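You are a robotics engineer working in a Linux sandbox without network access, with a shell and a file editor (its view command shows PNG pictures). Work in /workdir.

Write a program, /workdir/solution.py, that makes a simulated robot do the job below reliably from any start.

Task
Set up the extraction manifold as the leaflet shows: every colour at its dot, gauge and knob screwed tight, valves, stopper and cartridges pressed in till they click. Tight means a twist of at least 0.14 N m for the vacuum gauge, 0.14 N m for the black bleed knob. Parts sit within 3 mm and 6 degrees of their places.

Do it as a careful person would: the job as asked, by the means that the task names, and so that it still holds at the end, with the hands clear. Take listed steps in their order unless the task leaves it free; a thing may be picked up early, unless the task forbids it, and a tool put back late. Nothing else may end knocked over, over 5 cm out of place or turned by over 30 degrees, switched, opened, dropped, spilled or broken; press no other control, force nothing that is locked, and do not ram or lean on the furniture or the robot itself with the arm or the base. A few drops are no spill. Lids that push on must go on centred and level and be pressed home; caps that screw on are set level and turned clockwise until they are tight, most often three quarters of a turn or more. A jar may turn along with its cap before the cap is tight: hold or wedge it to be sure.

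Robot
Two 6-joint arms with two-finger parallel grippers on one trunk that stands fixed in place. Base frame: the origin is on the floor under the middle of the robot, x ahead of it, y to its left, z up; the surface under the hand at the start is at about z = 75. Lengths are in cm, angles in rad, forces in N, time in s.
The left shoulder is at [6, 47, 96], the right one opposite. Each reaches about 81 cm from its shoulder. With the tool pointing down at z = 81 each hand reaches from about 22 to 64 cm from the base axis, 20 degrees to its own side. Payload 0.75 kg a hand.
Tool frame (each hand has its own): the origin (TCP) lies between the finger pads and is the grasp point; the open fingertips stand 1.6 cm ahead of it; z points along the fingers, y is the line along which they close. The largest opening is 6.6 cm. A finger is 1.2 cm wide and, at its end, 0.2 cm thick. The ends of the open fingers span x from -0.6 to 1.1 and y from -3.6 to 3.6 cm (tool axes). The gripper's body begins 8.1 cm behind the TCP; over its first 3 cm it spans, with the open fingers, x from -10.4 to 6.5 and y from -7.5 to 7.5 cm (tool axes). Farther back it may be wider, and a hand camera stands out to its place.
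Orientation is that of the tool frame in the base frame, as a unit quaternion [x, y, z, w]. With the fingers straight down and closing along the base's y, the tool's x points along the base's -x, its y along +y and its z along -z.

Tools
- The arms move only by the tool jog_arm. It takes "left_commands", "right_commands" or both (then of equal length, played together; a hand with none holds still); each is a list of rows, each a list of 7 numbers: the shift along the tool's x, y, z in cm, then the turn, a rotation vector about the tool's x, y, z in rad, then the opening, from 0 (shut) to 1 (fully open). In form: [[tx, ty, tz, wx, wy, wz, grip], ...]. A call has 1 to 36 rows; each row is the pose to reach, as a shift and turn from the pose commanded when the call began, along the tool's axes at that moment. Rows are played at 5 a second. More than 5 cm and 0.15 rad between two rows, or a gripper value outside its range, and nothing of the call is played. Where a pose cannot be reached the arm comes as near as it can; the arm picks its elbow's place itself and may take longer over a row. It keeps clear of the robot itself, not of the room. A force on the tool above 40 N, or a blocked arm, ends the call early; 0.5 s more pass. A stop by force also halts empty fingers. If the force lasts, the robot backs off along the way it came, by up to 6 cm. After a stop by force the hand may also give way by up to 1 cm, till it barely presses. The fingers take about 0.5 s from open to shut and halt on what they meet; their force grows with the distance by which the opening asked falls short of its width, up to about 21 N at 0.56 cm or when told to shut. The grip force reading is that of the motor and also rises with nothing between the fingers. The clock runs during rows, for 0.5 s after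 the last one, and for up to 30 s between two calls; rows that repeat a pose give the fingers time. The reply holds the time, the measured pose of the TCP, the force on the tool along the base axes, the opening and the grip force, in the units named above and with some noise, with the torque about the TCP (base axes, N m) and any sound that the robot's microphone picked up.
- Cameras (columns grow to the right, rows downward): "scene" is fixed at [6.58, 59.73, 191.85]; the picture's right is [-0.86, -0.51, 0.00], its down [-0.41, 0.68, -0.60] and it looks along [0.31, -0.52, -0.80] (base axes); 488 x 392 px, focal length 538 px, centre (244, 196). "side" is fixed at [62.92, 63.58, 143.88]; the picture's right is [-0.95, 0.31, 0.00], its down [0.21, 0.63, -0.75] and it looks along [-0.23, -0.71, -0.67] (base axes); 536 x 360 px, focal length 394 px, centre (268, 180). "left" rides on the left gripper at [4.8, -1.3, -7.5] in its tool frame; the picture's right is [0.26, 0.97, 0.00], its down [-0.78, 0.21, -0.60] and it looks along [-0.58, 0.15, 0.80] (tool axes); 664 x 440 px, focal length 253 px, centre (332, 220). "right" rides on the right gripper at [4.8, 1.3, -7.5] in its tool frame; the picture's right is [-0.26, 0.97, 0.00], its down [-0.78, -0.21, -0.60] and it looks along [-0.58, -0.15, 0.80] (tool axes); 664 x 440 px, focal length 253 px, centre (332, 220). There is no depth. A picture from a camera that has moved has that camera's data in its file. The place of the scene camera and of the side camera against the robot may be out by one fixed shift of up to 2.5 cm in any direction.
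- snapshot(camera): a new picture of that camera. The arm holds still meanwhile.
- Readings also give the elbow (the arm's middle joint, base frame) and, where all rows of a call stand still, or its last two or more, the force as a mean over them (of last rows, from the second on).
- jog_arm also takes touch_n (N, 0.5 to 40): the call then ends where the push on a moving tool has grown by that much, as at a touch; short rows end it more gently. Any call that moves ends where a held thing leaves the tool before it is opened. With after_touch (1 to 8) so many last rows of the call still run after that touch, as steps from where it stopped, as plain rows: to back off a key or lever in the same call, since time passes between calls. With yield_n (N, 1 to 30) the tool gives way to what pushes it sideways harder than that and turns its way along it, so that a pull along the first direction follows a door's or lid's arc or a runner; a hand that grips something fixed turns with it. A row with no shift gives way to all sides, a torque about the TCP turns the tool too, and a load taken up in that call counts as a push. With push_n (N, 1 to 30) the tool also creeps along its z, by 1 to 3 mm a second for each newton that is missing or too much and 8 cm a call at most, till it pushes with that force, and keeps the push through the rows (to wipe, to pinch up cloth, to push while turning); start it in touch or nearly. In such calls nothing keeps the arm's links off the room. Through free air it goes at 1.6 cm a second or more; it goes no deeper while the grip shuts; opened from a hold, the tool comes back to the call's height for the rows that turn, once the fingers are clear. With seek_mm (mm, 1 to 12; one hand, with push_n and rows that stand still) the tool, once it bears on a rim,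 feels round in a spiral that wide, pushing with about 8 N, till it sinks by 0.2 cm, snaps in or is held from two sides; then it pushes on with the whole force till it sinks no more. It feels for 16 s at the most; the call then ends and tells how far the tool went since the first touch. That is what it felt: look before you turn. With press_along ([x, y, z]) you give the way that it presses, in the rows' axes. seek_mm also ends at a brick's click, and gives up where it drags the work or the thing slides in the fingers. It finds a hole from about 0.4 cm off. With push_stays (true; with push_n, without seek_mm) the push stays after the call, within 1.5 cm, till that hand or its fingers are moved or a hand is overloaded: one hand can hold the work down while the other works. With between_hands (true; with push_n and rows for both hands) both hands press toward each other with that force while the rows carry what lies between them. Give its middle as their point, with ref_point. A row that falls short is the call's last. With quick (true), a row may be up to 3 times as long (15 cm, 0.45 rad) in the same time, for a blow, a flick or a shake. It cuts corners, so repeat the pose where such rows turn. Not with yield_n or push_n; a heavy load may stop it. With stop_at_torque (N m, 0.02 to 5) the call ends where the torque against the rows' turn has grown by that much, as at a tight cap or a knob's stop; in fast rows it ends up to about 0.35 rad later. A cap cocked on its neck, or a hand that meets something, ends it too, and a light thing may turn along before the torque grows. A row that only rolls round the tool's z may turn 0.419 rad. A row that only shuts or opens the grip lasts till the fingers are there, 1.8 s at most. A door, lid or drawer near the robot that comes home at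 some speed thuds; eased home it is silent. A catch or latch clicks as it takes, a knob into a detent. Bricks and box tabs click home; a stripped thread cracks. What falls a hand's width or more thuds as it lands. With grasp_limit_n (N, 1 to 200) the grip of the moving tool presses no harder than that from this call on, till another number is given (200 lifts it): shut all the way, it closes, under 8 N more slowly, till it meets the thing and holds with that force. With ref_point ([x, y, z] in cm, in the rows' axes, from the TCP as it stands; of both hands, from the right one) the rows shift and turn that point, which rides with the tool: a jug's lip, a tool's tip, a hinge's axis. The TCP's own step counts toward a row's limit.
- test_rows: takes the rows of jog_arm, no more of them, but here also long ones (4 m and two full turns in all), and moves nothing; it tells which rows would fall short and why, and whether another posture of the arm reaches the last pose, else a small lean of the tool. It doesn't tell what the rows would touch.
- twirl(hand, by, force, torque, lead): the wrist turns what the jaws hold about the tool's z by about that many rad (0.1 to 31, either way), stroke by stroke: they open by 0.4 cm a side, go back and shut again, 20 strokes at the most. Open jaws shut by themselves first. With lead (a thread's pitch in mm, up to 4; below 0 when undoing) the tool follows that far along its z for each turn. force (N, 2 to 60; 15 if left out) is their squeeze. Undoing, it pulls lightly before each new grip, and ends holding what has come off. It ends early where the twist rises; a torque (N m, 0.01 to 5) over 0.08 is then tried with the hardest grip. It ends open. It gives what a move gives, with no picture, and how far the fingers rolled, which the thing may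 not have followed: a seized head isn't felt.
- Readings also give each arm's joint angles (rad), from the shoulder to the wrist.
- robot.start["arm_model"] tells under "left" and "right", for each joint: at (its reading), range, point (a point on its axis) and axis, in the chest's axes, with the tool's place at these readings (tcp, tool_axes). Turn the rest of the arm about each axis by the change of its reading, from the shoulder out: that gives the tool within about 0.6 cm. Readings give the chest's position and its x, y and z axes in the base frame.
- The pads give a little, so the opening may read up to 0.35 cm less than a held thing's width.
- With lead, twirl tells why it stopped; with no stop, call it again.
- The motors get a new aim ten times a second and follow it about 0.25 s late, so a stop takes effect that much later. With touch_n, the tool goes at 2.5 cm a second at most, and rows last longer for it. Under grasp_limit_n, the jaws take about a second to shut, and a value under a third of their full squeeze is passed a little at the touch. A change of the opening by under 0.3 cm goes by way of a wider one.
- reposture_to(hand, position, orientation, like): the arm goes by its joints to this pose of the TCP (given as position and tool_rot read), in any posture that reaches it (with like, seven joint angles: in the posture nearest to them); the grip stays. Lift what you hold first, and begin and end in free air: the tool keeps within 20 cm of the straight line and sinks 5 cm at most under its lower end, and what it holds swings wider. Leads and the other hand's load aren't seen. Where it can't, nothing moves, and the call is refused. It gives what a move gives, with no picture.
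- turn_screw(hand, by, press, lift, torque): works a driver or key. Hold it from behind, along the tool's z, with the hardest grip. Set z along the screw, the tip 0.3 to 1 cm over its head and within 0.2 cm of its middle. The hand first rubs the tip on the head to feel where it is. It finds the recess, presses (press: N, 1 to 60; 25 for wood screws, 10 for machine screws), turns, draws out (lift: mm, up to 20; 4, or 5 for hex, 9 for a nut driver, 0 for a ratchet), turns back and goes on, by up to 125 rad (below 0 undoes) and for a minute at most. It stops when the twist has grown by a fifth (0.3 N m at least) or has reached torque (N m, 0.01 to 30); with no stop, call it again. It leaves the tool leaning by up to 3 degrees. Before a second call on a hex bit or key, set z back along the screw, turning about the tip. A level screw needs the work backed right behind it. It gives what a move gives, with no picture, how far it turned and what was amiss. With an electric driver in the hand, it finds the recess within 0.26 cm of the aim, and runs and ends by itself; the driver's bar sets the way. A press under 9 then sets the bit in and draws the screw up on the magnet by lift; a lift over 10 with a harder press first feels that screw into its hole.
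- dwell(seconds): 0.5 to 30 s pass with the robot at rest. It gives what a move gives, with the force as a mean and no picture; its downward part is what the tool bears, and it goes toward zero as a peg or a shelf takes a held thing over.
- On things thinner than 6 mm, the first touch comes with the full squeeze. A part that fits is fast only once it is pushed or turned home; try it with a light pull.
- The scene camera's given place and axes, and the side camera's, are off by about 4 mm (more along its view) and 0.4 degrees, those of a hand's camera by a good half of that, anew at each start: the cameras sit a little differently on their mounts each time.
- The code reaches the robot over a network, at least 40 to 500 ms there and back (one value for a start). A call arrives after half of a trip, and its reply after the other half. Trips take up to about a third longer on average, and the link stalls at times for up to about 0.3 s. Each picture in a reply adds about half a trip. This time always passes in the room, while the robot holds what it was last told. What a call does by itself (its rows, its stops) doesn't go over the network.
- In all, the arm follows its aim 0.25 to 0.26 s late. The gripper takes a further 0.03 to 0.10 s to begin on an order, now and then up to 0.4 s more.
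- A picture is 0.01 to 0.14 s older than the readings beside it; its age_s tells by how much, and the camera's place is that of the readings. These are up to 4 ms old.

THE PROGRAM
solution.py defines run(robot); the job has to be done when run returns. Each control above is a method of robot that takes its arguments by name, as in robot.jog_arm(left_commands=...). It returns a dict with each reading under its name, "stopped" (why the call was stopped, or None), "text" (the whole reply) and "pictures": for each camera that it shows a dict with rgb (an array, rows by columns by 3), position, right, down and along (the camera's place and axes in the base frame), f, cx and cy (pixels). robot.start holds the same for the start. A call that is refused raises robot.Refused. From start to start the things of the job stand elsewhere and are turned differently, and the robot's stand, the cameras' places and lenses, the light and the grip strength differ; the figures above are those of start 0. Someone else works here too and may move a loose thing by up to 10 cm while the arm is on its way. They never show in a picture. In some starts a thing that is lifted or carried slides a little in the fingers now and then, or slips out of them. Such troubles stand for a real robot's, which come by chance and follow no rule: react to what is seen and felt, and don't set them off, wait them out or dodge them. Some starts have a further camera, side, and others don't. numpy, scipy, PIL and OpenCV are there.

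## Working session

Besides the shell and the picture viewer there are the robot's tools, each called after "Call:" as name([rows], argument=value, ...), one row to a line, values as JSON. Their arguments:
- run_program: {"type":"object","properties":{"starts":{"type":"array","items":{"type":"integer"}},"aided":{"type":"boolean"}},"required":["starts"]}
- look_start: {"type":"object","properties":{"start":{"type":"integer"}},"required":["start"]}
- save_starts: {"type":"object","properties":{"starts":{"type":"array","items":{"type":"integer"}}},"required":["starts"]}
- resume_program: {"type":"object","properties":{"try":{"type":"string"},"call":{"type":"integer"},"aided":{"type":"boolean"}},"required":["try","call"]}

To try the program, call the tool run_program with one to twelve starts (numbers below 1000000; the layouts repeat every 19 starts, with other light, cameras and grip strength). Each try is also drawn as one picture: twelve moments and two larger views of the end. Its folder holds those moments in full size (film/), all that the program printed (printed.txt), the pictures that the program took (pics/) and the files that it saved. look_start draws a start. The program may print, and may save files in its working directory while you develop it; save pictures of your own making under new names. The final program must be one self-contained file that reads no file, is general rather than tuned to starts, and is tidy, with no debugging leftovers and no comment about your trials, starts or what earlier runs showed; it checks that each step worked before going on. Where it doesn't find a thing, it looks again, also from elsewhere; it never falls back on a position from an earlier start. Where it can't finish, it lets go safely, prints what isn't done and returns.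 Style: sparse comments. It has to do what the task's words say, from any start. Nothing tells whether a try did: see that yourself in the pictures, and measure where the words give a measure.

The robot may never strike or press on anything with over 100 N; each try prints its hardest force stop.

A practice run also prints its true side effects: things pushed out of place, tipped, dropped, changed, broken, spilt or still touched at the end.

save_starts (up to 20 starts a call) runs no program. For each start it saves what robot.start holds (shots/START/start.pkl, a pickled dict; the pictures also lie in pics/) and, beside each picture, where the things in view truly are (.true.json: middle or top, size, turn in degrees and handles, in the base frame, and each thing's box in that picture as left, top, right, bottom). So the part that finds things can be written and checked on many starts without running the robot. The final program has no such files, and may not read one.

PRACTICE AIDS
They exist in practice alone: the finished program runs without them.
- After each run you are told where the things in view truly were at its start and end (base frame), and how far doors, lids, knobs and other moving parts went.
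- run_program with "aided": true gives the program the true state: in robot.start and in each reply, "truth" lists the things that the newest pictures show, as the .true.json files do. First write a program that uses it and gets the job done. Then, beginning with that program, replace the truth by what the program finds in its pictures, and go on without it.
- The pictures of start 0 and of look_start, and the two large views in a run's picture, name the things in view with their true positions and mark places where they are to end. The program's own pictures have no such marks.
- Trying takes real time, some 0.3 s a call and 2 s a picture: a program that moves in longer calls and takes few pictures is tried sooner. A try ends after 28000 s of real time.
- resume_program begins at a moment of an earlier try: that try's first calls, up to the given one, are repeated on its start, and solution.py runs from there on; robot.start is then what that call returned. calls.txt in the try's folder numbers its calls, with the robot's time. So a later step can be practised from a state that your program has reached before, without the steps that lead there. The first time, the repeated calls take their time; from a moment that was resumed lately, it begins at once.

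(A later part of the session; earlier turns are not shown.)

```bash
cd /workdir/dev; cat p4_world.py
```

```text
# ---------------------------------------------------------------- where things are

MODEL_NOISE = np.diag(np.repeat([0.03, 0.003], 3) ** 2)
HOLD_SPREADS = [0.14, 0.1, 0.1, 0.012, 0.03, 0.015], [0.45, 0.15, 0.45, 0.03, 0.15, 0.03]


def best_fit(fits):
    return max(fits, key=lambda fit: fit.count * fit.share)


class World:
    """One Kalman filter over the arms' errors, the bench's height and the places of the things."""

    def __init__(self, link, arms):
        self.link, self.arms = link, arms
        self.chamber, self.rack, self.lid, self.stand = make_chamber(), make_rack(), make_lid(), make_stand()
        self.tubes = make_holder("tube holder", 5, 9.28, 3.3, 7.45, 0.4, 9.2)
        self.valves = make_holder("valve holder", 6, 11.2, 1.55, 2.7, 0.8, 4.)
        self.cartridges = make_holder("cartridge holder", 5, 9.28, 3.1, 5.3, 0.4, 7.1)
        self.things = [self.lid, self.rack, self.valves, self.cartridges, self.tubes, self.stand, self.chamber]
        self.parts = {}
        spread = np.r_[1., ERROR_SPREAD, ERROR_SPREAD, np.ones(3 * len(self.things))]
        self.x, self.P = np.r_[75., np.zeros(len(spread) - 1)], np.diag(spread ** 2)
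        n = len(ERROR_SPREAD)
        self.index = {arm: 1 + k * n + np.arange(n) for k, arm in enumerate(arms)}
        self.index.update({thing: 1 + 2 * n + 3 * k + np.arange(3) for k, thing in enumerate(self.things)})
        self.last_joints = {arm: arm.joints for arm in arms}

    @property
    def bench(self):
        return self.x[0]

    def pose(self, thing, x=None):
        x = self.x if x is None else x
        a, b, yaw = x[self.index[thing]]
        return frame([a, b, x[0] + thing.level], rot_z(yaw)) @ thing.tilt

    def where(self, part):
        return part.place if part.home is None else self.pose(part.home) @ part.place

    def joined(self, thing):
        """The things that move with this one, uppermost first."""
        stack = [t for t in (self.lid, self.rack) if t.level and t.known] + [self.chamber]
        return stack if thing in stack else [thing]

    def put(self, thing, T, shift=1., turn=0.1):
        i = self.index[thing]
        self.x[i] = [*T[:2, 3], heading(T[:2, 0])]
        self.P[i, :] = self.P[:, i] = 0
        self.P[i, i] = np.square([shift, shift, turn])
        thing.known = True

    def loosen(self, thing, shift, turn):
        i = self.index[thing]
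        self.P[i, i] += np.square([shift, shift, turn])

    def scenery(self, *without, blocks=False):
        """All known solids in the base frame, those in the hands too."""
        items = [(arm.load, arm.pose @ arm.hold) for arm in self.arms if arm.load is not None]
        for thing in self.things:
            if thing.known and thing not in without:
                items += [(thing, self.pose(thing))] + [(part, self.where(part)) for part in thing.parts]
        return [s for item, T in items if item not in without for s in placed(item.blocks if blocks else item.body, T)]

    def snap(self, arm):
        shot = Shot(self.link.picture(arm.name))
        shot.hide_fingers(inv(arm.pose) @ arm.camera(shot.T), arm.read("opening"))
        kept = np.exp(-0.02 - np.linalg.norm((arm.joints - self.last_joints[arm]) * [1, 1, 1, 1, 1, 0.3]) / 0.4)
        self.last_joints[arm], i = arm.joints, self.index[arm][6:12]
        self.x[i] *= kept
        self.P[i, :] *= kept
        self.P[:, i] *= kept
        self.P[i, i] += (1 - kept ** 2) * ERROR_SPREAD[6:12] ** 2
        arm.errors = self.x[self.index[arm]]
        return shot

    def slopes(self, arm, shot, thing, pivot):
        """How the thing would seem to move before the camera with each value of the state."""
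        C, T = arm.camera(shot.T), self.pose(thing)
        H = np.zeros((6, len(self.x)))
        for i in [0, *self.index[arm], *self.index[thing]]:
            x = self.x.copy()
            x[i] += 1e-4
            H[:, i] = nudge(T, C @ inv(arm.camera(shot.T, x[self.index[arm]])) @ self.pose(thing, x), pivot) * 1e4
        return H

    def match(self, arm, shot, thing, widest=30):
        T = self.pose(thing)
        pivot = at(T, [0, 0, thing.size[2] / 2])
        H = self.slopes(arm, shot, thing, pivot)
        fit = Fit(shot, arm.camera(shot.T), thing.solids, T, 2 * (H @ self.P @ H.T + MODEL_NOISE), pivot,
                  self.scenery(thing), widest)
        fit.H = H
        return fit

    def absorb(self, fit):
        soften = np.linalg.inv(np.eye(6) + fit.information @ (MODEL_NOISE + fit.H @ self.P @ fit.H.T))
        gain = self.P @ fit.H.T @ soften
        self.x = self.x + gain @ fit.pull
        self.P = self.P - gain @ fit.information @ fit.H @ self.P
        self.P = (self.P + self.P.T) / 2
        for arm in self.arms:
            arm.errors = self.x[self.index[arm]]

    def sight(self, arm, shot, thing):
        """Updates a thing from a picture, searching the whole picture where it is not in its place."""
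        if thing.known:
            if thing.loose:
                self.loosen(thing, 0.1, 0.01)
            fit = self.match(arm, shot, thing)
            thing.astray = fit.share < 0.33 and fit.expected > 55
            thing.doubtful |= fit.share < 0.55 and fit.expected > 55
            if fit.share > 0.55 and fit.count > 25:
                self.absorb(fit)
                return True
            if not thing.loose:
                return False
        return self.search(arm, shot, thing)

    def search(self, arm, shot, thing):
        before, found = (self.x.copy(), self.P.copy(), thing.known), None
        for T in guesses(shot, arm.camera(shot.T), thing.probes, self.bench + thing.level, thing is self.chamber):
            if any(o.known and not o.loose and o is not thing and (np.abs(at(inv(self.pose(o)), T[:3, 3])[:2]) <
                                                                   np.add(o.size[:2], 1)).all() for o in self.things):
                continue
            self.put(thing, T, 0.6, 0.04)
            if not thing.loose and not self.stock(arm, shot, thing):
                continue
            fit = self.match(arm, shot, thing, 12)
            if fit.share < 0.5 or fit.count < 40:
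                continue
            marks = fit.good[np.array([s.mark for s in thing.solids])[fit.outline.owner]]
            whole = fit.share > 0.68 and (fit.count > 65 or thing is self.stand) and marks.sum() > max(8, 0.45 * len(marks))
            told = marks.sum() > max(26, (1.28 - fit.share) * len(marks))
            if (whole or told) and (found is None or fit.count * fit.share > found[0]):
                found = fit.count * fit.share, fit, T, [(p, p.place) for p in thing.parts]
        self.x, self.P, thing.known = before
        if not thing.loose:
            self.unstock(thing)
        if found is None:
            return False
        _, fit, T, parts = found
        self.put(thing, T, 3., 0.3)
        thing.astray = False
        for part, place in parts:
            part.rest(thing, place)
            self.parts[part.name] = part
        self.absorb(fit)
        for other in self.joined(thing):
            if np.abs(at(inv(self.pose(other)) @ self.pose(thing), [8, 0, 0])[:2] - [8, 0]).max() > 1:
                self.put(other, self.pose(thing), 0.3, 0.03)
        return True

    def in_hand(self, arm, shot):
        """Updates how the load sits in the fingers, allowing for more slip where it does not fit."""
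        T, C, others = arm.pose, arm.camera(shot.T), self.scenery(arm.load)
        axes = np.kron(np.eye(2), T[:3, :3])
        fits = [Fit(shot, C, arm.load.body, T @ arm.hold, axes @ np.diag(np.square(spread)) @ axes.T, at(T, [0.27, 0, 0.9]),
                    others, 45) for spread in HOLD_SPREADS]
        fit = fits[int(fits[1].count * fits[1].share > 1.4 * fits[0].count * fits[0].share)]
        note('in hand', fits.index(fit), round(fit.share, 2), round(fit.count), axes.T @ fit.x if fit.count else None)  #D
        found = fit.share > 0.45 and fit.count > 7
        if found:
            arm.hold = inv(T) @ fit.T
        return found

    def locate(self, arm, shot, part, span=0., side=0.3, height=0.06, tilt=0.02):
        """Updates where a part stands, trying places up to `span` away. False where it is not seen."""
        T, C, others = self.where(part), arm.camera(shot.T), self.scenery(part)
        steps = np.linspace(-span, span, 2 * int(span) + 1)
        spread = np.diag(np.square([side, side, height, tilt, tilt, 0.001]))
        starts = [shifted(T, [x, y, 0]) for x in steps for y in steps]
        fit = best_fit(Fit(shot, C, part.body, S, spread, S[:3, 3], others) for S in starts)
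        found = fit.share > 0.5 and fit.count > 7
        if found:
            part.place = part.place @ inv(T) @ fit.T
        note('locate', part.name, round(fit.share, 2), round(fit.count), part.place[:3, 3], part.place[:2, 2])  #D
        return found

    def unstock(self, thing):
        for part in list(thing.parts):
            part.rest(None, part.place)

    def stock(self, arm, shot, thing):
        """Reads which part stands in each place of a holder. False unless the set is complete."""
        self.unstock(thing)
        if thing is self.stand:
            Part("gauge").rest(thing, frame([3.5, 0, thing.seat]))
            return True
        T, C = self.match(arm, shot, thing, 10).T, arm.camera(shot.T)
        names = list(DOTS)[:len(thing.slots)]
        votes = np.zeros((len(names), len(names)))
        for k, x in enumerate(thing.slots):
            middle = at(T, [x, 0, thing.band])
            front = heading(C[:2, 3] - middle[:2])
            ring = [middle + 0.7 * flat(front + a) + z * UP for a in (-0.7, 0, 0.7) for z in (-0.3, 0, 0.3)]
            uv = shot.pixels(C, np.array(ring))
            if shot.sees(uv).mean() < 0.6:
                return False
            votes[k] = [shot.sample(uv, shot.likeness(c)).mean() * (0.3 if c == "black" else 1) for c in names]
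        slots, picks = linear_sum_assignment(-votes)
        for k, c in zip(slots, picks):
            kind = thing.name.split()[0]
            part = Part("stopper") if names[c] == "black" else Part(kind, names[c])
            part.rest(thing, frame([thing.slots[k], 0, thing.seat]))
        return votes[slots, picks].min() > -0.25


def guesses(shot, C, probes, level, two_ways=False, cell=0.4):
    """Likely level poses of a thing: where most of its probes fall on surfaces of their kind."""
    xs, ys = np.arange(4, 92, cell), np.arange(-72, 60, cell)
    grid = np.stack(np.meshgrid(xs, ys, indexing="ij"), -1).reshape(-1, 2)
    maps = {}
    for _, _, z, kind, _ in probes:
        if (z, kind) not in maps:
            points = np.c_[grid, np.full(len(grid), level + z)]
            uv, to = shot.pixels(C, points), points - C[:3, 3]
            seen = shot.sees(uv) & (to @ C[:3, 2] > 3) & (np.linalg.norm(to, axis=1) < -2.2 * to[:, 2])
            image = (shot.sample(uv, shot.likeness(kind)) * seen - ~seen * 0.2).astype(np.float32).reshape(len(xs), len(ys))
            maps[z, kind] = cv2.GaussianBlur(cv2.dilate(image, np.ones((3, 3))), (0, 0), 0.8)
    edge = int(18 / cell)
    nx, ny = len(xs) - 2 * edge, len(ys) - 2 * edge
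    turns = np.radians(np.arange(0, 360, 3))
    score = np.zeros((len(turns), nx, ny), np.float32)
    for k, turn in enumerate(turns):
        for x, y, z, kind, weight in probes:
            i, j = np.round(rot_z(turn)[:2, :2] @ [x, y] / cell).astype(int) + edge
            score[k] += weight * maps[z, kind][i:i + nx, j:j + ny]
    out, least = [], 0.2 * sum(p[4] for p in probes)
    while len(out) < 6 and score.max() > least:
        least = max(least, 0.6 * score.max())
        k, i, j = np.unravel_index(score.argmax(), score.shape)
        out.append(frame([xs[i + edge], ys[j + edge], level], rot_z(turns[k])))
        score[np.arange(k - 5, k + 6) % len(turns), max(i - 5, 0):i + 6, max(j - 5, 0):j + 6] = -np.inf
    if two_ways and out:
        out.append(out[0] @ frame([0.8, 0, 0], rot_z(np.pi)))
    return out
```

```bash
cd /workdir/dev; sed -n 308,525p p6_job.py
```

```text
            self.go(arm, aim(-depth), step=0.4)
            note('entered', self.offset(arm, aim))  #D
            if self.offset(arm, aim)[2] > -0.6 * depth:
                ring = [shifted(aim(-depth), 0.35 * flat(a)) for a in np.arange(9) * np.pi / 4]
                self.check(arm, arm.press(aim(-depth), 1, ring + [aim(-depth)]))
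                note('felt', self.offset(arm, aim))  #D
            if self.offset(arm, aim)[2] < -0.6 * depth:
                return
        raise Trouble(f"the {arm.load.name} does not go in")

    def let_go(self, arm, width):
        arm.relax()
        arm.jaws(width)
        arm.load = None

    def rise(self, arm, height):
        self.go(arm, self.within_reach(arm, shifted(arm.pose, height * UP)), step=1.5)

    def leave(self, arm, part, home, place):
        """Lets go of a part and rises. A cartridge's flange may cling to a finger, and comes off it only sideways."""
        self.let_go(arm, part.width + 1.1)
        part.rest(home, place)
        if part.kind == "cartridge":
            ground = Ground(self.world, 0.15, part)
            way = [shifted(arm.pose, d * flat(heading(arm.pose[:2, 0]))) for d in (0.9, 1.8, 2.7)]
            note('leave', max(ground.depth(at(T, self.outline(arm))).max() for T in way))  #D
            if all(ground.depth(at(T, self.outline(arm))).max() < 0 for T in way):
                self.go(arm, *way)
        self.rise(arm, 4)

    def inspect(self, arm, part):
        """How far from its seat a part stands that was just let go. It counts as lost where it is not seen."""
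        world, thing, seat = self.world, part.home, part.place
        for turn in (None, 0.5, -0.5):
            if turn is None:
                self.look(arm, thing)
            else:
                if thing.astray:
                    self.find(thing)
                p = at(world.where(part), [0, 0, part.grasp])
                self.look_at(arm, p, arm.bearing(p) + turn, 18, thing)
            if world.locate(arm, self.shot, part, 0, 0.08, 0.25, 0.05):
                note('inspect', at(part.place, [0, 0, part.grasp]) - at(seat, [0, 0, part.grasp]))  #D
                return at(part.place, [0, 0, part.grasp]) - at(seat, [0, 0, part.grasp])
        part.rest(None, world.where(part))
        raise Trouble(f"the {part.name} is not in its place")

    def put_back(self, arm, T):
        """Stands the held part in its place in the holder."""
        part = arm.load
        holder, seat = part.slot
        aim = self.part_aim(arm, holder, np.r_[seat[:2], holder.mouth], T)
        self.enter(arm, holder, aim, 4, min(holder.mouth - holder.seat, 1.5))
        self.go(arm, aim(holder.seat - holder.mouth + 0.1), step=0.7)
        self.leave(arm, part, holder, frame(seat))

    def recover(self, part, thing, seat):
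        """Looks whether a lost part stands where it was to go, or in its holder."""
        world = self.world
        for home, place in ((thing, seat), part.slot) * (part.home is None):
            self.find(home)
            part.rest(home, frame(place))
            p = at(world.where(part), [0, 0, part.grasp])
            arm = self.nearer_arm(p)
            for turn in (0.5, -0.5):
                self.look_at(arm, p, arm.bearing(p) + turn, 20, home)
                if not world.locate(arm, self.shot, part, 0, 0.2, 0.4, 0.05):
                    break
            else:
                return
            part.rest(None, world.where(part))
        if part.home is None:
            raise Impasse(f"the {part.name} is lost")

    def clear_hands(self):
        """After a trouble: puts down what is still held and lifts the hands clear."""
        for arm in self.arms:
            try:
                if arm.load is not None:
                    self.go(arm, self.clear(arm, arm.pose), step=1.)
                    if isinstance(arm.load, Part):
                        self.put_back(arm, self.taken_at)
                    else:
                        self.travel(arm, self.taken_at)
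                        arm.load.level = self.taken_level
                        self.world.put(arm.load, arm.pose @ arm.hold, 0.5, 0.05)
            except Exception as trouble:
                print(f"clearing the {arm.name} hand: {trouble}")
                note('TROUBLE', traceback.format_exc()[-400:])  #D
            try:
                if isinstance(arm.load, Part):
                    arm.load.rest(None, arm.pose @ arm.hold)
                if arm.grip == 0:
                    self.let_go(arm, arm.read("opening") + 1.1)
                if self.clear(arm, arm.pose)[2, 3] > arm.pose[2, 3] + 0.1:
                    self.go(arm, self.clear(arm, arm.pose), step=1.)
            except Exception as trouble:
                print(f"clearing the {arm.name} hand: {trouble}")
                note('TROUBLE', traceback.format_exc()[-400:])  #D


class Job(Hands):
    def move_chamber(self, wish):
        chamber, grips, z = self.world.chamber, [], RIM - 1.3
        for arm, side, flip in itertools.product(self.arms, (1, -1), (0, np.pi)):
            grips += [Grip(arm, [x, side * 4.59, z], flip, 0, 0.6, 3., "slide") for x in (-6, 0, 6)]
            grips += [Grip(arm, [side * 10.97, 0, z], flip + np.pi / 2, 0, 0.6, 3., motion)
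                      for motion in ("slide", (-side * 9.8, 0, 0))]

        def shortfall(states):
            off = states - wish
            distance, turn = np.hypot(off[..., 0], off[..., 1]), np.abs(wrap(2 * off[..., 2]))
            return np.maximum(distance - 0.3, 0) + 15 * np.maximum(turn - 0.3, 0)

        self.drag(chamber, grips, wish, shortfall, 1.8)

    def find_knob(self):
        world, arm = self.world, self.left
        knob = world.parts["knob"] = Part("knob")
        knob.rest(world.stand, frame([-3.5, 0, world.stand.seat]))
        sightings = 0
        for turn in (0.9, -0.9, 0.3, -0.3):
            p = at(world.where(knob), [0, 0, 2])
            self.look_at(arm, p, arm.bearing(p) + turn, 22, world.stand)
            sightings += world.locate(arm, self.shot, knob, 2.)
            if sightings == 2:
                break
        if not sightings:
            knob.rest(None, world.where(knob))

    def start_thread(self, arm, part, stud):
        world, chamber, depth = self.world, self.world.chamber, THREADS[part.kind][0]
        T = self.pick(arm, part, world.pose(chamber) @ frame(stud), 1.)
        T = frame(T[:3, 3], rot_z(arm.bearing(T[:3, 3]) + 1.1 - heading(-T[:2, 0])) @ T[:3, :3])
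        aim = self.part_aim(arm, chamber, stud, T)
        for first in (6, 2.5, 2.5, 2.5, 2.5, 2.5):
            self.bring(arm, chamber, aim, (first, 1.5, 0.3))
            if np.linalg.norm(self.offset(arm, aim)[:2]) > 0.22:
                continue
            self.go(arm, aim(-depth), step=0.3)
            self.check(arm, arm.lean_on(3))
            note('set on', self.offset(arm, aim))  #D
            pivot = at(world.pose(chamber), stud)
            turning = [nudged(aim(-depth), np.r_[0, 0, 0, 0, 0, -a], pivot) for a in np.arange(22) * 0.11]
            arm.relax()
            self.check(arm, arm.press(turning[0], 3, turning[1:]))
            self.review(arm, chamber)
            off = self.offset(arm, aim)
            note('started', off)  #D
            if -depth - 0.35 < off[2] < -0.45 * depth and np.linalg.norm(off[:2]) < 0.5:
                part.rest(chamber, frame(stud - depth * UP))
                return self.let_go(arm, part.width + 1.1)
            arm.relax()
            self.go(arm, *turning[::-1], nudged(turning[0], np.r_[0, 0, 0, 0, 0, 0.4], pivot))
        raise Trouble(f"the {part.name} does not take its thread")

    def regrip(self, arm, part, stud):
        """Rolls the open hand back and centres it on the part."""
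        world = self.world
        if arm.roll(-2.6, stop_at_torque=0.2):
            self.rise(arm, 4)
            arm.roll(-2.6)
        world.loosen(world.chamber, 0.25, 0.02)
        self.look(arm, world.chamber)
        if not world.locate(arm, self.shot, part, 0, 0.2, 0.3):
            self.rise(arm, 4)
            self.inspect(arm, part)
        p = at(world.where(part), [0, 0, part.grasp + 0.05])
        part.place = frame([*stud[:2], part.place[2, 3]])
        T = pinch(p, arm.bearing(p) + 2.6, 0, 0)
        note('stroke', part.place[2, 3] - stud[2], nudge(T, arm.pose, p))  #D
        if np.linalg.norm(arm.pose[:2, 3] - T[:2, 3]) > 1.5:
            self.travel(arm, shifted(T, 3 * UP))
        if np.abs(nudge(T, arm.pose, p) * [1, 1, 0.6, 5, 5, 0]).max() > 0.15:
            self.go(arm, shifted(T, 0.6 * UP), T, step=0.5)

    def screw(self, name):
        world, arm, chamber = self.world, self.left, self.world.chamber
        part, stud = world.parts[name], np.array([PORTS[name], 0, STUD_TOP])
        self.recover(part, chamber, stud - THREADS[name][0] * UP)
        if part.home is not chamber:
            self.move_chamber(SCREW_PLACE)
            self.start_thread(arm, part, stud)
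        else:
            p = at(world.where(part), [0, 0, part.grasp + 4])
            self.travel(arm, pinch(p, arm.bearing(p) + 2.6, 0, 0))
        for _ in range(12):
            self.regrip(arm, part, stud)
            arm.jaws(0, limit=40 / part.width)
            if arm.roll(2.6, 0.25, stop_at_torque=0.08) and self.tighten(arm):
                break
            self.let_go(arm, part.width + 1.5)
        else:
            raise Trouble(f"the {name} does not get tight")
        self.let_go(arm, part.width + 1.1)
        self.rise(arm, 5)
        self.inspect(arm, part)
        note('screwed', part.place[2, 3] - stud[2])  #D
        part.place = frame([*stud[:2], part.place[2, 3]])
        if part.place[2, 3] > stud[2] - THREADS[name][1] + 0.2:
            raise Trouble(f"the {name} binds before it is home")

    def tighten(self, arm):
        """Turns on with the hardest grip, to the thread's hard end or until the twist has long been well above tight."""
        arm.jaws(0)
        twists = []
        while arm.command[5] < ROLL_LIMIT:
            self.check(arm, arm.roll(arm.command[5] + 0.02))
            twists.append(arm.twist)
            at_end = len(twists) > 1 and twists[-1] > 0.42 and sum(twists[-2:]) > 0.75
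            if at_end or (len(twists) >= 30 and np.mean(twists[-30:]) > 0.21):
                note('tighten', arm.read('grip_force'), np.array(twists))  #D
                return True
            if len(twists) > 8 and np.mean(twists[-6:]) < 0.1:
                break
        note('not tight', np.array(twists))  #D
        return False
```

```bash
cd /workdir/dev; cat p3_models.py p7_run.py p5_room.py
```

```text
# ---------------------------------------------------------------- the things of the job

BENCH, WHITE, STEEL, SLATE = (0.72, 0.72, 0.70), (0.76, 0.75, 0.76), (0.58, 0.58, 0.6), (0.21, 0.23, 0.27)
GLASS, FUNNEL = (0.78, 0.86, 0.84), (0.4, 0.4, 0.4)
PAINT = {"red": (0.62, 0.15, 0.14), "yellow": (0.72, 0.58, 0.16), "green": (0.17, 0.45, 0.22),
         "blue": (0.15, 0.28, 0.6), "purple": (0.4, 0.19, 0.53), "black": (0.14, 0.14, 0.14), "brass": (0.62, 0.45, 0.15)}
COLOURS = ["red", "yellow", "green", "blue", "purple"]
DOTS = dict(zip(COLOURS + ["black"], (np.arange(6) - 2.5) * 3.2))
PORTS = {"knob": -15.7, "gauge": 16.5}
# How far under the top of its stud a part takes the thread, and how far it is when home.
THREADS = {"knob": (0.18, 0.72), "gauge": (0.56, 0.9)}
# Length, width at the fingers, and how far over its lower end the pads take a part.
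SIZES = {"tube": (8.8, 1.6, 7.2), "valve": (3.17, 1.62, 2.), "stopper": (2.31, 1.4, 1.9), "cartridge": (6.68, 1.58, 4.45),
         "gauge": (3.28, 4.2, 2.1), "knob": (2.39, 2.8, 1.6)}
STUD_TOP, FLOOR, RIM, RACK_TOP, TUBE_SEAT, PLUG, SOCKET_TOP, TIP = 8.04, 1.05, 10.95, 5.4, 0.38, 0.7, 3.47, 0.72

FINGER = [
    np.array([[x, y, 1.8] for x in (-0.2, 0.78) for y in (0.03, 0.2)]
             + [[x, y, -6] for x in (-3.1, 2.4) for y in (0.95, 3.1)]),
    np.array([[1.8 + 1.05 * np.cos(a), y, -5.05 + 1.05 * np.sin(a)] for a in np.arange(12) / 1.91 for y in (0.85, 2.75)]
             + [[x, y, z] for x, z in ((-3.1, -6), (-3.1, -7.5), (1.4, -7.5)) for y in (0.95, 3.)])]


class Part:
    """A round part with its origin at its lower end. It rests on a thing or in a hand."""

    def __init__(self, kind, colour=None):
        self.kind, self.colour = kind, colour
        self.name = f"{colour} {kind}" if colour else kind
        self.home, self.place, self.slot, self.clicked = None, np.eye(4), None, False
        paint, plastic = np.array(PAINT[colour or "black"]), (0.66, 0.66, 0.66)
        self.body = {
            "tube": [drum(0, 0, (6.15, 8.), 0.8, paint * 0.85).telling(), drum(0, 0, (0.8, 8.8), 0.79, GLASS, 0.4, False)],
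            "valve": [drum(0, 0, (1.24, 2.41), 0.81, paint).telling(), drum(0, 0, (2.41, 3.17), 0.58, plastic),
                      spot(0, 0, 3.17, 0.42, FUNNEL, 0.5)],
            "stopper": [drum(0, 0, (0.74, 2.22), 0.7, paint), drum(0, 0, (2.22, 2.31), 0.53, paint)],
            "cartridge": [drum(0, 0, (1.2, 3.92), 0.79, plastic), drum(0, 0, (3.92, 5.9), 0.79, paint).telling(),
                          drum(0, 0, (5.9, 6.6), 0.79, plastic), drum(0, 0, (6.6, 6.68), 1.05, (0.7, 0.7, 0.7)),
                          spot(0, 0, 6.68, 0.62, (0.35, 0.35, 0.35))],
            "gauge": [drum(0, 0, (0, 1.47), 0.7, PAINT["brass"], 0.),
                      drum(0, 0, (1.47, 3.06), 2.11, (0.42, 0.42, 0.42), 0.5),
                      spot(0, 0, 3.28, 1.93, (0.75, 0.75, 0.77), 0.5),
                      spot(0, 0, 3.32, 0.175, (0.2, 0.2, 0.2), 2).telling()],
            "knob": [drum(0, 0, (0, 1.21), 0.7, PAINT["brass"], 0.), drum(0, 0, (1.21, 2.39), 1.4, paint)],
        }[kind]
        self.length, self.width, self.grasp = SIZES[kind]
        self.blocks = self.body + [drum(0, 0, (0, self.length), min(self.width / 2, 0.8), WHITE)]

    def rest(self, home, place):
        if self.home is not None:
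            self.home.parts.remove(self)
        self.home, self.place = home, place
        if home is not None:
            home.parts.append(self)
            self.slot = self.slot or (home, place[:3, 3].copy())


class Thing:
    """Something on the bench or the chamber: its solids, the surfaces by which it is searched for, its outer size."""

    def __init__(self, name, body, probes, size, loose=False, slots=(), band=0., seat=0., mouth=0.):
        self.name, self.body, self.probes, self.size, self.loose = name, body, probes, size, loose
        self.slots, self.band, self.seat, self.mouth, self.grasp = slots, band, seat, mouth, 2.
        self.level, self.tilt, self.parts, self.blocks = 0., np.eye(4), [], body
        self.known, self.astray, self.doubtful = False, False, False

    @property
    def solids(self):
        return self.body + [s for part in self.parts for s in placed(part.body, part.place)]


def make_chamber():
    brass, z = PAINT["brass"], 6.13
    body = [box(11.27, 4.89, (0.45, RIM), GLASS, 0.6, False),
            rod([PORTS["knob"], 0.86, z], [PORTS["knob"], 3., z], 0.38, brass, 0.3).telling()]
    body += [drum(a * 9.8, b * 3.6, (0, 0.32), 0.68, (0.33, 0.33, 0.33)) for a in (1, -1) for b in (1, -1)]
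    body += [rod([x, -4.9, 1.85], [x, -4.88, 1.85], 0.46, np.array(PAINT[c]) * 0.6 + 0.18).telling()
             for c, x in DOTS.items()]
    probes = [(PORTS["knob"], 2., z, "brass", 1)]
    for x in PORTS.values():
        s = np.sign(x)
        body += [box((x - 0.86, x + 0.86), 0.86, (z - 0.97, z + 0.97), brass), drum(x, 0, (z + 0.97, STUD_TOP), 0.39, brass),
                 rod([s * 11.77, 0, z], [x - s * 0.86, 0, z], 0.49, brass),
                 rod([s * 11.27, 0, z], [s * 11.77, 0, z], 0.8, brass, 0)]
        probes += [(x, 0, z, "brass", 3), (s * 13.2, 0, z, "brass", 2)]
    probes += [(x, y, z, "glass", 0.7) for x in (-9, -3, 3, 9) for y in (-3, 3)]
    chamber = Thing("chamber", body, probes, (11.3, 4.9, RIM), True)
    chamber.blocks = body[1:] + [box((s * 10.67, s * 11.27), 4.89, (0, RIM), WHITE) for s in (1, -1)] + \
        [box(11.27, (s * 4.29, s * 4.89), (0, RIM), WHITE) for s in (1, -1)]
    return chamber


def make_rack():
    body = [box(10.5, 4.1, (0, 0.2), WHITE, 0.3)]
    body += [box(9.9, 1.95, z, WHITE, 0.3) for z in ((1.7, 2.1), (4.8, RACK_TOP))]
    body += [box((s * 9.9, s * 10.3), 1.95, (0.2, 8.6), WHITE, 0.3) for s in (1, -1)]
    for c, x in DOTS.items():
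        body += [spot(x, -1.45, RACK_TOP, 0.45, PAINT[c]).telling(),
                 spot(x, 0, RACK_TOP, 0.88, (0.45, 0.44, 0.44)).telling()]
    return Thing("rack", body, [(DOTS[c], -1.45, RACK_TOP, c, 1) for c in COLOURS], (10.5, 4.1, 8.6), True,
                 seat=TUBE_SEAT, mouth=RACK_TOP)


def make_lid():
    body = [box(11.55, 5.2, (PLUG, 1.47), WHITE, 0.5), box(9.93, 1.4, (1.47, 2.67), WHITE, 0.3)]
    for c, x in DOTS.items():
        body += [spot(x, -3.17, 1.47, 0.68, PAINT[c]).telling(), drum(x, 0, (2.67, SOCKET_TOP), 0.6, STEEL, 0.5),
                 spot(x, 0, SOCKET_TOP, 0.42, FUNNEL, 0.5)]
    lid = Thing("lid", body, [(x, -3.17, 1.47, c, 1) for c, x in DOTS.items()], (11.6, 5.2, 3.5), True)
    lid.blocks = body + [box(10.6, 4.2, (0, PLUG), WHITE)]
    return lid


def make_holder(name, count, half, top, band, seat, height):
    slots = (np.arange(count) - (count - 1) / 2) * 3.8
    body = [box(half, 1.6, (0.3, top), SLATE), box(half + 1.2, 1.6, (0, 0.3), SLATE)]
    probes = [(x, 0, band, "colour", 1.5) for x in slots] + [(x, 0, 0.3, "black", 1) for x in np.linspace(-half, half, 7)]
    probes += [(s * (half + 3), 0, 0.3, "pale", 1) for s in (1, -1)]
    return Thing(name, body, probes, (half + 1.2, 1.6, height), False, slots, band, seat, top)


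def make_stand():
    probes = [(x, y, 0.5, "black", 0.6) for x in (-5, -3.5, -2, -0.8) for y in (-1.1, 1.1)]
    probes += [(3.5 + x, y, 3.8, "pale", 1) for x, y in ((0.9, 0), (-0.9, 0), (0, 0.9), (0, -0.9))]
    probes += [(x, y, 0.5, "pale", 0.5) for x in (-5.5, -0.5, 5) for y in (-3.3, 3.3)]
    probes += [(-7.5, 0, 0.5, "pale", 2), (7.5, 0, 0.5, "pale", 2)]
    probes += [(x, y, 0.5, "black", 0.6) for x in (1, 5.3) for y in (-1.3, 1.3)]
    body = [box(6., 2., (0, 0.5), SLATE), spot(0, 0, 0.55, 0.36, STEEL).telling()]
    return Thing("stand", body, probes, (6., 2., 1.5), False, (), 0., 0.5, 1.5)


def run(robot):
    job = Job(robot)
    if job.attempt("finding the things", job.survey):
        undone = [title for title, *step in job.steps() if not job.attempt(title, *step)]
    else:
        undone = ["the whole job"]
    job.attempt("drawing the hands back", job.withdraw)
    print("Not done: " + "; ".join(undone) if undone else "The manifold is set up.")


# ---------------------------------------------------------------- room to move

PLATFORM, BACK, WRIST_REACH = 17.5, 72.5, 58.4


def shell(solids):
    """Points spread through the solids' boxes."""
    grids = [np.meshgrid(*[np.linspace(-h, h, int(h / 1.1) + 2) for h in s.half]) for s in solids]
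    return np.vstack([at(s.T, np.stack(g, -1).reshape(-1, 3)) for s, g in zip(solids, grids)])


def hand_points(opening):
    """Points on the outside of the fingers and the underside of the gripper, in the tool frame."""
    points = [[x, y, -8.1] for x in np.linspace(-10.4, 6.5, 7) for y in np.linspace(-7.5, 7.5, 6)]
    for t in (0, 0.15, 0.3, 0.5, 0.75, 1):
        points += [[x, side * (opening / 2 + y), 1.7 - 7.7 * t] for side in (1, -1) for y in (0.9 * t, 0.2 + 2.9 * t)
                   for x in np.linspace(-0.2 - 2.9 * t, 0.8 + 1.6 * t, 3)]
    return np.array(points)


class Ground:
    """A map of how high things stand, each grown sideways by a margin."""
    CELL, CORNER = 0.2, np.array([0., -70.])

    def __init__(self, world, margin, *without):
        self.top = np.full((450, 700), world.bench, np.float32)
        self.top[:int(PLATFORM / self.CELL)] += 8.5
        self.top[int(BACK / self.CELL):] += 6
        ring = np.array([flat(a)[:2] for a in np.arange(12) * np.pi / 6])
        blocks = []
        for s in world.scenery(*without, *(arm.load for arm in world.arms), blocks=True):
            outline = ring if s.round else np.array([[1, 1], [1, -1], [-1, -1], [-1, 1]])
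            blocks.append(at(s.T, np.array([[*p, z] for p in outline for z in (1, -1)]) * s.half))
        for points in sorted(blocks, key=lambda p: p[:, 2].max()):
            cells = ((points[:, None, :2] + margin * ring).reshape(-1, 2) - self.CORNER) / self.CELL
            hull = cv2.convexHull(np.round(cells[:, ::-1] * 16).astype(np.int32))
            cv2.fillConvexPoly(self.top, hull, float(points[:, 2].max()), shift=4)

    def depth(self, points):
        """How far each point lies under the top of what stands there."""
        cells = np.round((points[..., :2] - self.CORNER) / self.CELL).astype(int)
        return self.top[np.clip(cells[..., 0], 0, 449), np.clip(cells[..., 1], 0, 699)] - points[..., 2]


def carried(states, points, level):
    """Points of a level thing at each of the states (x, y, yaw)."""
    c, s = np.cos(states[..., 2:]), np.sin(states[..., 2:])
    x, y, z = np.asarray(points, float).T
    return np.stack([states[..., :1] + c * x - s * y, states[..., 1:2] + s * x + c * y, level + z + 0 * c], -1)


class Grip:
    """A way to take hold of a thing. `motion` is free, slide, or the point about which it then swings."""

    def __init__(self, arm, point, facing, lean, width, opening, motion="free"):
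        self.arm, self.facing, self.lean, self.motion = arm, facing, lean, motion
        self.T, self.width, self.opening = pinch(np.array(point, float), facing, lean), width, opening
        self.points = at(self.T, hand_points(opening))

    def strain(self, states, level):
        """By how many cm the arm falls short at each state, and how awkward it is there."""
        wrist = carried(states, [at(self.T, [0, 0, -HAND])], level)[..., 0, :] - self.arm.shoulder
        roll = np.abs(wrap(states[..., 2] + self.facing - np.arctan2(wrist[..., 1], wrist[..., 0])))
        far = np.linalg.norm(wrist, axis=-1)
        most_roll = 1.1 if self.lean else 2.7
        short = np.maximum(far - WRIST_REACH, 0) + np.maximum(24 - far, 0) + 10 * np.maximum(roll - most_roll, 0)
        return short, roll + 6 * self.lean + np.maximum(far - WRIST_REACH + 2, 0)

    def ways(self, state, wish, rng, n=48):
        """Ways along which the thing might be dragged, as states."""
        t = np.linspace(0, 1, 13)[:, None]
        if self.motion not in ("free", "slide"):
            square = wrap(2 * (wish[2] - state[2])) / 2
            turn = np.r_[square, square - np.sign(square) * np.pi, rng.uniform(-1.3, 1.3, 10)][:, None, None] * t
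            pivot = carried(state, [self.motion], 0)[0]
            around = np.concatenate([np.broadcast_to(pivot[:2], (*turn.shape[:2], 2)), state[2] + turn], -1)
            return np.concatenate([carried(around, [np.negative(self.motion)], 0)[..., 0, :2], state[2] + turn], -1)
        step = np.c_[rng.normal(0, 1, (n, 2)) * rng.uniform(2, 14, (n, 1)), rng.normal(0, 0.3, n) * (rng.random(n) < 0.6)]
        step[:6] = np.outer(rng.uniform(-14, 14, 6), flat(state[2]))
        step[6:24, :2] = (wish[:2] - state[:2]) * rng.uniform(0.1, 1, (18, 1)) + 0.3 * step[6:24, :2]
        step[6, :2] = wish[:2] - state[:2]
        return state + step[:, None] * [1, 1, self.motion == "free"] * t


def plan_drag(world, thing, grips, wish, shortfall, seed):
    """The first grip of a cheap series of drags that brings the shortfall to nought, and its way."""
    hard, soft = Ground(world, 0.15, thing), Ground(world, 1.6, thing)
    body = shell(thing.blocks)
    body = body[np.argsort(body[:, 2], kind="stable")] + [0, 0, 0.2]
    body = body[np.unique(np.round(body[:, :2] / 1.2), axis=0, return_index=True)[1]]
    rng, level = np.random.default_rng(seed), world.bench + thing.level

    def rubbing(states, points):
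        points = carried(states, points, level)
        return 10 * np.sqrt((hard.depth(points) > 0).sum(-1)) + np.sqrt((soft.depth(points) > 0).sum(-1))

    def effort(grip, states):
        short, awkward = grip.strain(states, level)
        return np.where(short > 0, 1e3, awkward + rubbing(states, grip.points))

    beam, best = [(0., 0., world.x[world.index[thing]], [])], None
    for _ in range(5):
        grown = []
        for _, cost, state, legs in beam:
            last = legs[-1][0] if legs else None
            usable = [g for g in grips if g.strain(state, level)[0] == 0]
            usable.sort(key=lambda g: effort(g, state) - 100 * (g is last))
            for grip in usable[:3 if legs and len(usable) > 30 else 12]:
                ways = grip.ways(state, wish, rng)
                step, rub = np.abs(ways[:, -1] - state), rubbing(ways, body)
                length = np.hypot(step[:, 0], step[:, 1]) + 10 * step[:, 2]
                costs = cost + (2 if grip is last else 12) + effort(grip, ways).max(1) * (0.5 if grip is last else 1) + \
                    length * (0.15 + 0.1 * rub.mean(1)) + np.maximum(rub.max(1) - rub[:, 0], 0) + rub[:, -1]
                if grip.motion == "slide":
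                    arm_of_pull = np.sin(np.arctan2(*(ways[:, -1] - state)[:, 1::-1].T) - state[2] - heading(grip.T[:2, 3]))
                    costs += np.minimum(length, 5) * np.maximum(np.abs(arm_of_pull) * np.hypot(*grip.T[:2, 3]) - 1.8, 0)
                short = shortfall(ways[:, -1])
                ranks = costs + 2.5 * short + 10 * (short > 0)
                for k in np.argsort(ranks)[:4]:
                    node = (ranks[k], costs[k], ways[k, -1], legs + [(grip, ways[k])])
                    if short[k] > 0:
                        grown.append(node)
                    elif best is None or node[0] < best[0]:
                        best = node
        spots = {}
        for node in sorted(grown, key=lambda node: node[0]):
            if node[1] < (best[0] - 5 if best else 500):
                spots.setdefault(tuple(np.round(node[2] / [4, 4, 0.4])), node)
        beam = list(spots.values())[:24]
    if best is None or best[0] > 500:
        raise Trouble(f"there is no way to drag the {thing.name}")
    grip, way = best[3][0][0], []
    plan_drag.best = best  #D
    for other, states in best[3]:
        if other is not grip:
            break
        way += list(states[1:])
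    return grip, way
```

```bash
cd /workdir/dev; cat p1_motion.py
```

```text
"""Sets up the extraction manifold: knob and gauge, rack, tubes, lid, valves and stopper, cartridges."""
import copy
import itertools
import re

import cv2
import numpy as np
from scipy.optimize import linear_sum_assignment
from scipy.spatial.transform import Rotation

UP = np.array([0., 0., 1.])
UPPER, BEND, FORE, HAND = np.hypot(30, 5.955), np.arctan2(5.955, 30), 30., 20.
ROLL_LIMIT = 2.95
FULL_OPEN = 6.6
STIFFNESS = np.array([43., 265., 227., 10.4, 37., 10.4])
# What sets a hand off from its readings: joint offsets, passing joint errors, sag, shoulder place, camera mount.
ERROR_SPREAD = np.repeat([0.02, 0.05, 0.0008, 0.002, 0.008, 0.2, 0.004, 0.25, 0.005], [3, 3, 3, 3, 3, 3, 3, 3, 3])


class Trouble(Exception):
    """Something went wrong that another attempt may mend."""


class Impasse(Trouble):
    """Another attempt is of no use."""


# ---------------------------------------------------------------- geometry

def unit(v):
    return v / np.linalg.norm(v, axis=-1, keepdims=True)


def wrap(a):
    return (a + np.pi) % (2 * np.pi) - np.pi


def spin(w):
    return Rotation.from_rotvec(w).as_matrix()


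def unspin(R):
    return Rotation.from_matrix(R).as_rotvec()


def rot_y(a):
    c, s = np.cos(a), np.sin(a)
    return np.array([[c, 0, s], [0, 1, 0], [-s, 0, c]])


def rot_z(a):
    c, s = np.cos(a), np.sin(a)
    return np.array([[c, -s, 0], [s, c, 0], [0, 0, 1]])


def frame(p=(0, 0, 0), R=np.eye(3)):
    T = np.eye(4)
    T[:3, :3], T[:3, 3] = R, p
    return T


def inv(T):
    return frame(-T[:3, :3].T @ T[:3, 3], T[:3, :3].T)


def at(T, p):
    return np.asarray(p, float) @ T[:3, :3].T + T[:3, 3]


def shifted(T, d):
    return frame(T[:3, 3] + d, T[:3, :3])


def heading(v):
    return np.arctan2(v[1], v[0])


def flat(a):
    return np.array([np.cos(a), np.sin(a), 0.])


def tool(p, facing, lean=0.):
    """Tool pose with level jaws; the fingers lean from straight down toward the heading `facing`."""
    return frame(p, rot_z(facing) @ rot_y(-lean) @ np.diag([-1., 1., -1.]))


def pinch(p, facing, lean=0., across=0.27):
    """The same, with the middle of the pads at p."""
    T = tool([0, 0, 0], facing, lean)
    return shifted(T, p - at(T, [across, 0, 0.9]))


def nudged(T, x, pivot):
    """T shifted by x[:3] and turned by x[3:] about the pivot, all along base axes."""
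    R = spin(x[3:])
    return frame(pivot + x[:3] + R @ (T[:3, 3] - pivot), R @ T[:3, :3])


def nudge(A, B, pivot):
    """The shift and turn about the pivot that take A to B."""
    D = B @ inv(A)
    return np.r_[at(D, pivot) - pivot, unspin(D[:3, :3])]


def gap(A, B):
    """How far two poses are apart, with a turn counted at 8 cm from its axis."""
    return np.linalg.norm(nudge(A, B, A[:3, 3]) * [1, 1, 1, 8, 8, 8])


def blend(A, B, t):
    return frame(A[:3, 3] + t * (B[:3, 3] - A[:3, 3]), A[:3, :3] @ spin(t * unspin(A[:3, :3].T @ B[:3, :3])))


# ---------------------------------------------------------------- arms

class Arm:
    """Moves one arm by its readings and leads each joint's command across its friction band."""

    def __init__(self, link, name):
        self.link, self.name = link, name
        start = link.robot.start
        model = start["arm_model"][name]
        self.shoulder = np.round(start["chest position"], 1) + model["point"][1]
        self.sense = np.sign(model["axis"][0][2])
        self.signs = np.array([self.sense, 1, 1, self.sense, 1, self.sense])
        self.grip, self.load, self.hold = 1., None, np.eye(4)
        self.errors = np.zeros(len(ERROR_SPREAD))
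        self.trim = np.zeros((2, 6))
        self.way = np.zeros(6)
        self.command, self.unsure = self.joints, True

    def read(self, key):
        return self.link.now[f"{self.name}_{key}"]

    @property
    def joints(self):
        return np.delete(self.read("joint angles"), 2) * self.signs

    @property
    def reading(self):
        by_joints = self.forward(self.joints)
        by_pose = frame(self.read("position"), Rotation.from_quat(self.read("tool_rot")).as_matrix())
        return frame(self.read("position"), blend(by_joints, by_pose, 0.5)[:3, :3])

    @property
    def pose(self):
        return self.skew(self.joints) @ self.reading

    @property
    def twist(self):
        """The torque against a clockwise roll, with the wrist's own friction of about 0.05 N m."""
        return -np.dot(self.read("ft_torque"), self.reading[:3, 2])

    def skew(self, q, errors=None):
        """The motion that takes the hand from where it is read to where it is."""
        e = self.errors if errors is None else errors
        hand, fore = 0.24 * np.sin(q[1] + q[2] + q[4]), 0.6 * np.sin(q[1] + q[2])
        sag = np.array([0, e[12] * (0.6 * np.sin(q[1] + BEND) + fore + hand), e[13] * (fore + hand), 0, e[14] * 4 * hand, 0])
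        return nudged(self.forward(q + e[:6] + e[6:12] + sag), e[15:21], self.shoulder) @ inv(self.forward(q))

    def camera(self, given, errors=None):
        e = self.errors if errors is None else errors
        return self.skew(self.joints, e) @ given @ frame(e[21:24], spin(e[24:]))

    def solve(self, T, roll=0., least_bend=0.3):
        """Joint readings at which the hand truly is at T, or None."""
        q = self.inverse(T, roll, BEND)
        q = self.joints if q is None else q
        for _ in range(2):
            q = self.inverse(inv(self.skew(q)) @ T, roll, least_bend)
            if q is None:
                break
        return q

    def forward(self, q):
        R = rot_z(q[0]) @ rot_y(q[1])
        p = self.shoulder + R @ [UPPER * np.sin(BEND), 0, UPPER * np.cos(BEND)]
        R = R @ rot_y(q[2])
        p = p + R[:, 2] * FORE
        R = R @ rot_z(q[3]) @ rot_y(q[4]) @ rot_z(q[5])
        return frame(p + R[:, 2] * HAND, R)

    def inverse(self, T, roll=0., least_bend=0.42):
        w = T[:3, 3] - T[:3, 2] * HAND - self.shoulder
        d = np.linalg.norm(w)
        bend = (d * d - UPPER ** 2 - FORE ** 2) / (2 * UPPER * FORE)
        if not -0.9 < bend < np.cos(least_bend - BEND):
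            return None
        q0, q2 = heading(w), np.arccos(bend) + BEND
        q1 = np.arctan2(np.hypot(w[0], w[1]), w[2]) - np.arccos((UPPER ** 2 + d * d - FORE ** 2) / (2 * UPPER * d)) - BEND
        M = (rot_z(q0) @ rot_y(q1 + q2)).T @ T[:3, :3]
        q5 = roll + wrap(np.arctan2(M[2, 1], -M[2, 0]) - roll)
        return np.array([q0, q1, q2, np.arctan2(M[1, 2], M[0, 2]), np.arccos(np.clip(M[2, 2], -1, 1)), q5])

    def bearing(self, p):
        return heading(np.asarray(p)[:2] - self.shoulder[:2])

    def band(self, q):
        """Joint minus command when the joint has last moved up (row 0) or down (row 1)."""
        out = UPPER * np.sin(q[1] + BEND) + FORE * np.sin(q[1] + q[2])
        return 1e-3 * np.array([[-3, 3, -3, -3, -5, -6], [3, out, 16, 3, 6, 6]]) + self.trim

    def track(self, poses, step=3., turn=0.12):
        """Joint values along straight lines from here through the poses."""
        here, q, out = self.pose, self.joints, []
        for T in poses:
            span = max(np.linalg.norm(T[:3, 3] - here[:3, 3]) / step,
                       np.linalg.norm(unspin(here[:3, :3].T @ T[:3, :3])) / turn)
            n = max(1, int(np.ceil(span - 1e-6)))
            for k in range(1, n + 1):
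                q = self.solve(blend(here, T, k / n), q[5])
                if q is None or abs(q[5]) > ROLL_LIMIT + 0.05:
                    raise Trouble(f"the {self.name} arm cannot reach {np.round(T[:3, 3], 1)}")
                out.append(q)
            here = T
        return out

    def lead(self, path):
        """Commands that make the joints follow the path."""
        q = self.inverse(self.reading, self.joints[5], BEND)
        q = self.joints if q is None else q
        lag, way, anchor, out = q - self.command, self.way.copy(), q.copy(), []
        for target in path:
            moved = np.abs(target - anchor) > [6e-4, 2.5e-3, 1.5e-3, 1e-3, 1e-3, 4e-3]
            way = np.where(moved, np.sign(target - anchor), way)
            low, high = self.band(target)
            short = np.abs(target - q) < 0.02
            edge = np.where(way > 0, np.where(short, np.minimum(lag, low), low),
                            np.where(short, np.maximum(lag, high), high))
            lag = np.where(moved, edge, lag)
            anchor = np.where(moved, target, anchor)
            out.append(anchor - lag)
        return out, way

    def rows(self, commands):
        back, last, out = inv(self.forward(self.command)), np.eye(4), []
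        for q in commands:
            D = back @ self.forward(q)
            rolls_only = np.allclose(D[:3, 2:], np.eye(4)[:3, 2:], atol=1e-9)
            span = max(np.linalg.norm(D[:3, 3] - last[:3, 3]) / 4.9,
                       np.linalg.norm(unspin(last[:3, :3].T @ D[:3, :3])) / (0.41 if rolls_only else 0.145))
            n = max(1, int(np.ceil(span)))
            for k in range(1, n + 1):
                M = blend(last, D, k / n)
                out.append([*M[:3, 3].tolist(), *unspin(M[:3, :3]).tolist(), self.grip])
            last = D
        return out

    def send(self, rows, **options):
        """Returns why the call was stopped, or None."""
        stopped = self.link.call("jog_arm", **{f"{self.name}_commands": rows}, **options)["stopped"]
        if stopped:
            self.command, self.unsure = self.joints - np.clip(0, *self.band(self.joints)), True
        return stopped

    def play(self, commands, **options):
        """Sends joint commands as they are."""
        rows, self.command = self.rows(commands), commands[-1]
        return self.send(rows, **options)

    def follow(self, path):
        while path:
            n, before = min(len(path), 30), self.joints
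            while True:
                commands, way = self.lead(path[:n])
                if len(self.rows(commands)) <= 36 and abs(path[n - 1][5] - before[5]) < 2.6:
                    break
                n -= 1
            stopped = self.play(commands)
            if stopped:
                return stopped
            self.way = way
            self.learn(np.vstack([before, *path[:n]]))
            path = path[n:]
        return None

    def learn(self, path):
        q, side = self.joints, (self.way < 0).astype(int)
        slid = (path[-1] - path[max(0, len(path) - 5)]) * self.way > 0.008
        miss = q - self.command - self.band(q)[side, np.arange(6)]
        self.trim[side, np.arange(6)] += 0.3 * np.clip(miss, -0.01, 0.01) * slid * (not self.unsure)
        self.trim = np.clip(self.trim, -0.012, 0.012)

    def move(self, *poses, step=3.):
        return self.follow(self.track(poses, step))

    def jacobian(self, q):
        T = self.forward(q)
        return np.stack([nudge(T, self.forward(q + 1e-5 * e), T[:3, 3]) * 1e5 for e in np.eye(6)], 1)

    def press(self, T, force, then=(), step=0.5):
        """Moves to T, strains the soft joints to push down by that many newtons, and goes on under that push."""
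        n = len(self.track([T], step))
        commands, self.way = self.lead(self.track([T, *then], step))
        rising = np.linspace(0, force, int(force / 4) + 2)[1:]
        forces = np.r_[np.zeros(n), rising, np.full(len(commands) - n + 1, force)]
        commands = commands[:n] + commands[n - 1:n] * len(rising) + commands[n:] + commands[-1:]
        return self.play([q - f * self.jacobian(q)[2] / 100 / STIFFNESS for q, f in zip(commands, forces)])

    def lean_on(self, force, sink=0.):
        """Pushes down harder by that many newtons, and lets the hand follow by `sink`."""
        q, start = self.joints, self.command.copy()
        start[1:3] = np.maximum(start, q - self.band(q)[0])[1:3]
        J = self.jacobian(q)
        step = force * J[2] / 100 / STIFFNESS + sink * np.linalg.pinv(J)[:, 2]
        return self.play([start - t * step for t in (0.5, 1, 1)])

    def roll(self, to, step=0.4, **options):
        """Turns the last joint alone."""
        commands = np.linspace(self.command, np.r_[self.command[:5], to], int(abs(to - self.command[5]) / step) + 2)[1:]
        for part in np.array_split(commands, int(abs(to - self.command[5]) / 2.9) + 1):
            stopped = self.play(part, **options)
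            if stopped:
                return stopped
        return None

    def jaws(self, *widths, limit=200):
        grips = np.clip(np.divide(widths, FULL_OPEN), 0, 1).tolist()
        self.grip = grips[-1]
        self.send([[0] * 6 + [grip] for grip in grips], grasp_limit_n=limit)
        return self.read("opening")

    def relax(self):
        """Takes the strain off the joints."""
        q = self.joints
        low, high = self.band(q)
        self.play([q - np.clip(q - self.command, low + 0.2 * (high - low), high - 0.2 * (high - low))])

    def reposture(self, q):
        """Commands a posture outright. Rows only add to the command, and a stop or a grip leaves it in doubt."""
        T = self.forward(q)
        self.link.call("reposture_to", hand=self.name, position=T[:3, 3].tolist(),
                       orientation=Rotation.from_matrix(T[:3, :3]).as_quat().tolist(),
                       like=np.insert(q * self.signs, 2, 0.).tolist())
        self.command, self.unsure = q, False


class Link:
    """The robot, its newest readings, and how many parts have clicked in and not popped out again."""

    def __init__(self, robot):
        self.robot, self.now, self.clicks = robot, robot.start, 0

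    def listen(self, reply):
        for sound in re.findall(r"snap|click|pop", " ".join(re.findall(r"heard:.*", reply["text"]))):
            self.clicks += -1 if sound == "pop" else 1
        return reply

    def call(self, name, **options):
        self.now = self.listen(getattr(self.robot, name)(**options))
        return self.now

    def picture(self, camera):
        return self.listen(self.robot.snapshot(camera=camera))["pictures"][camera]
```

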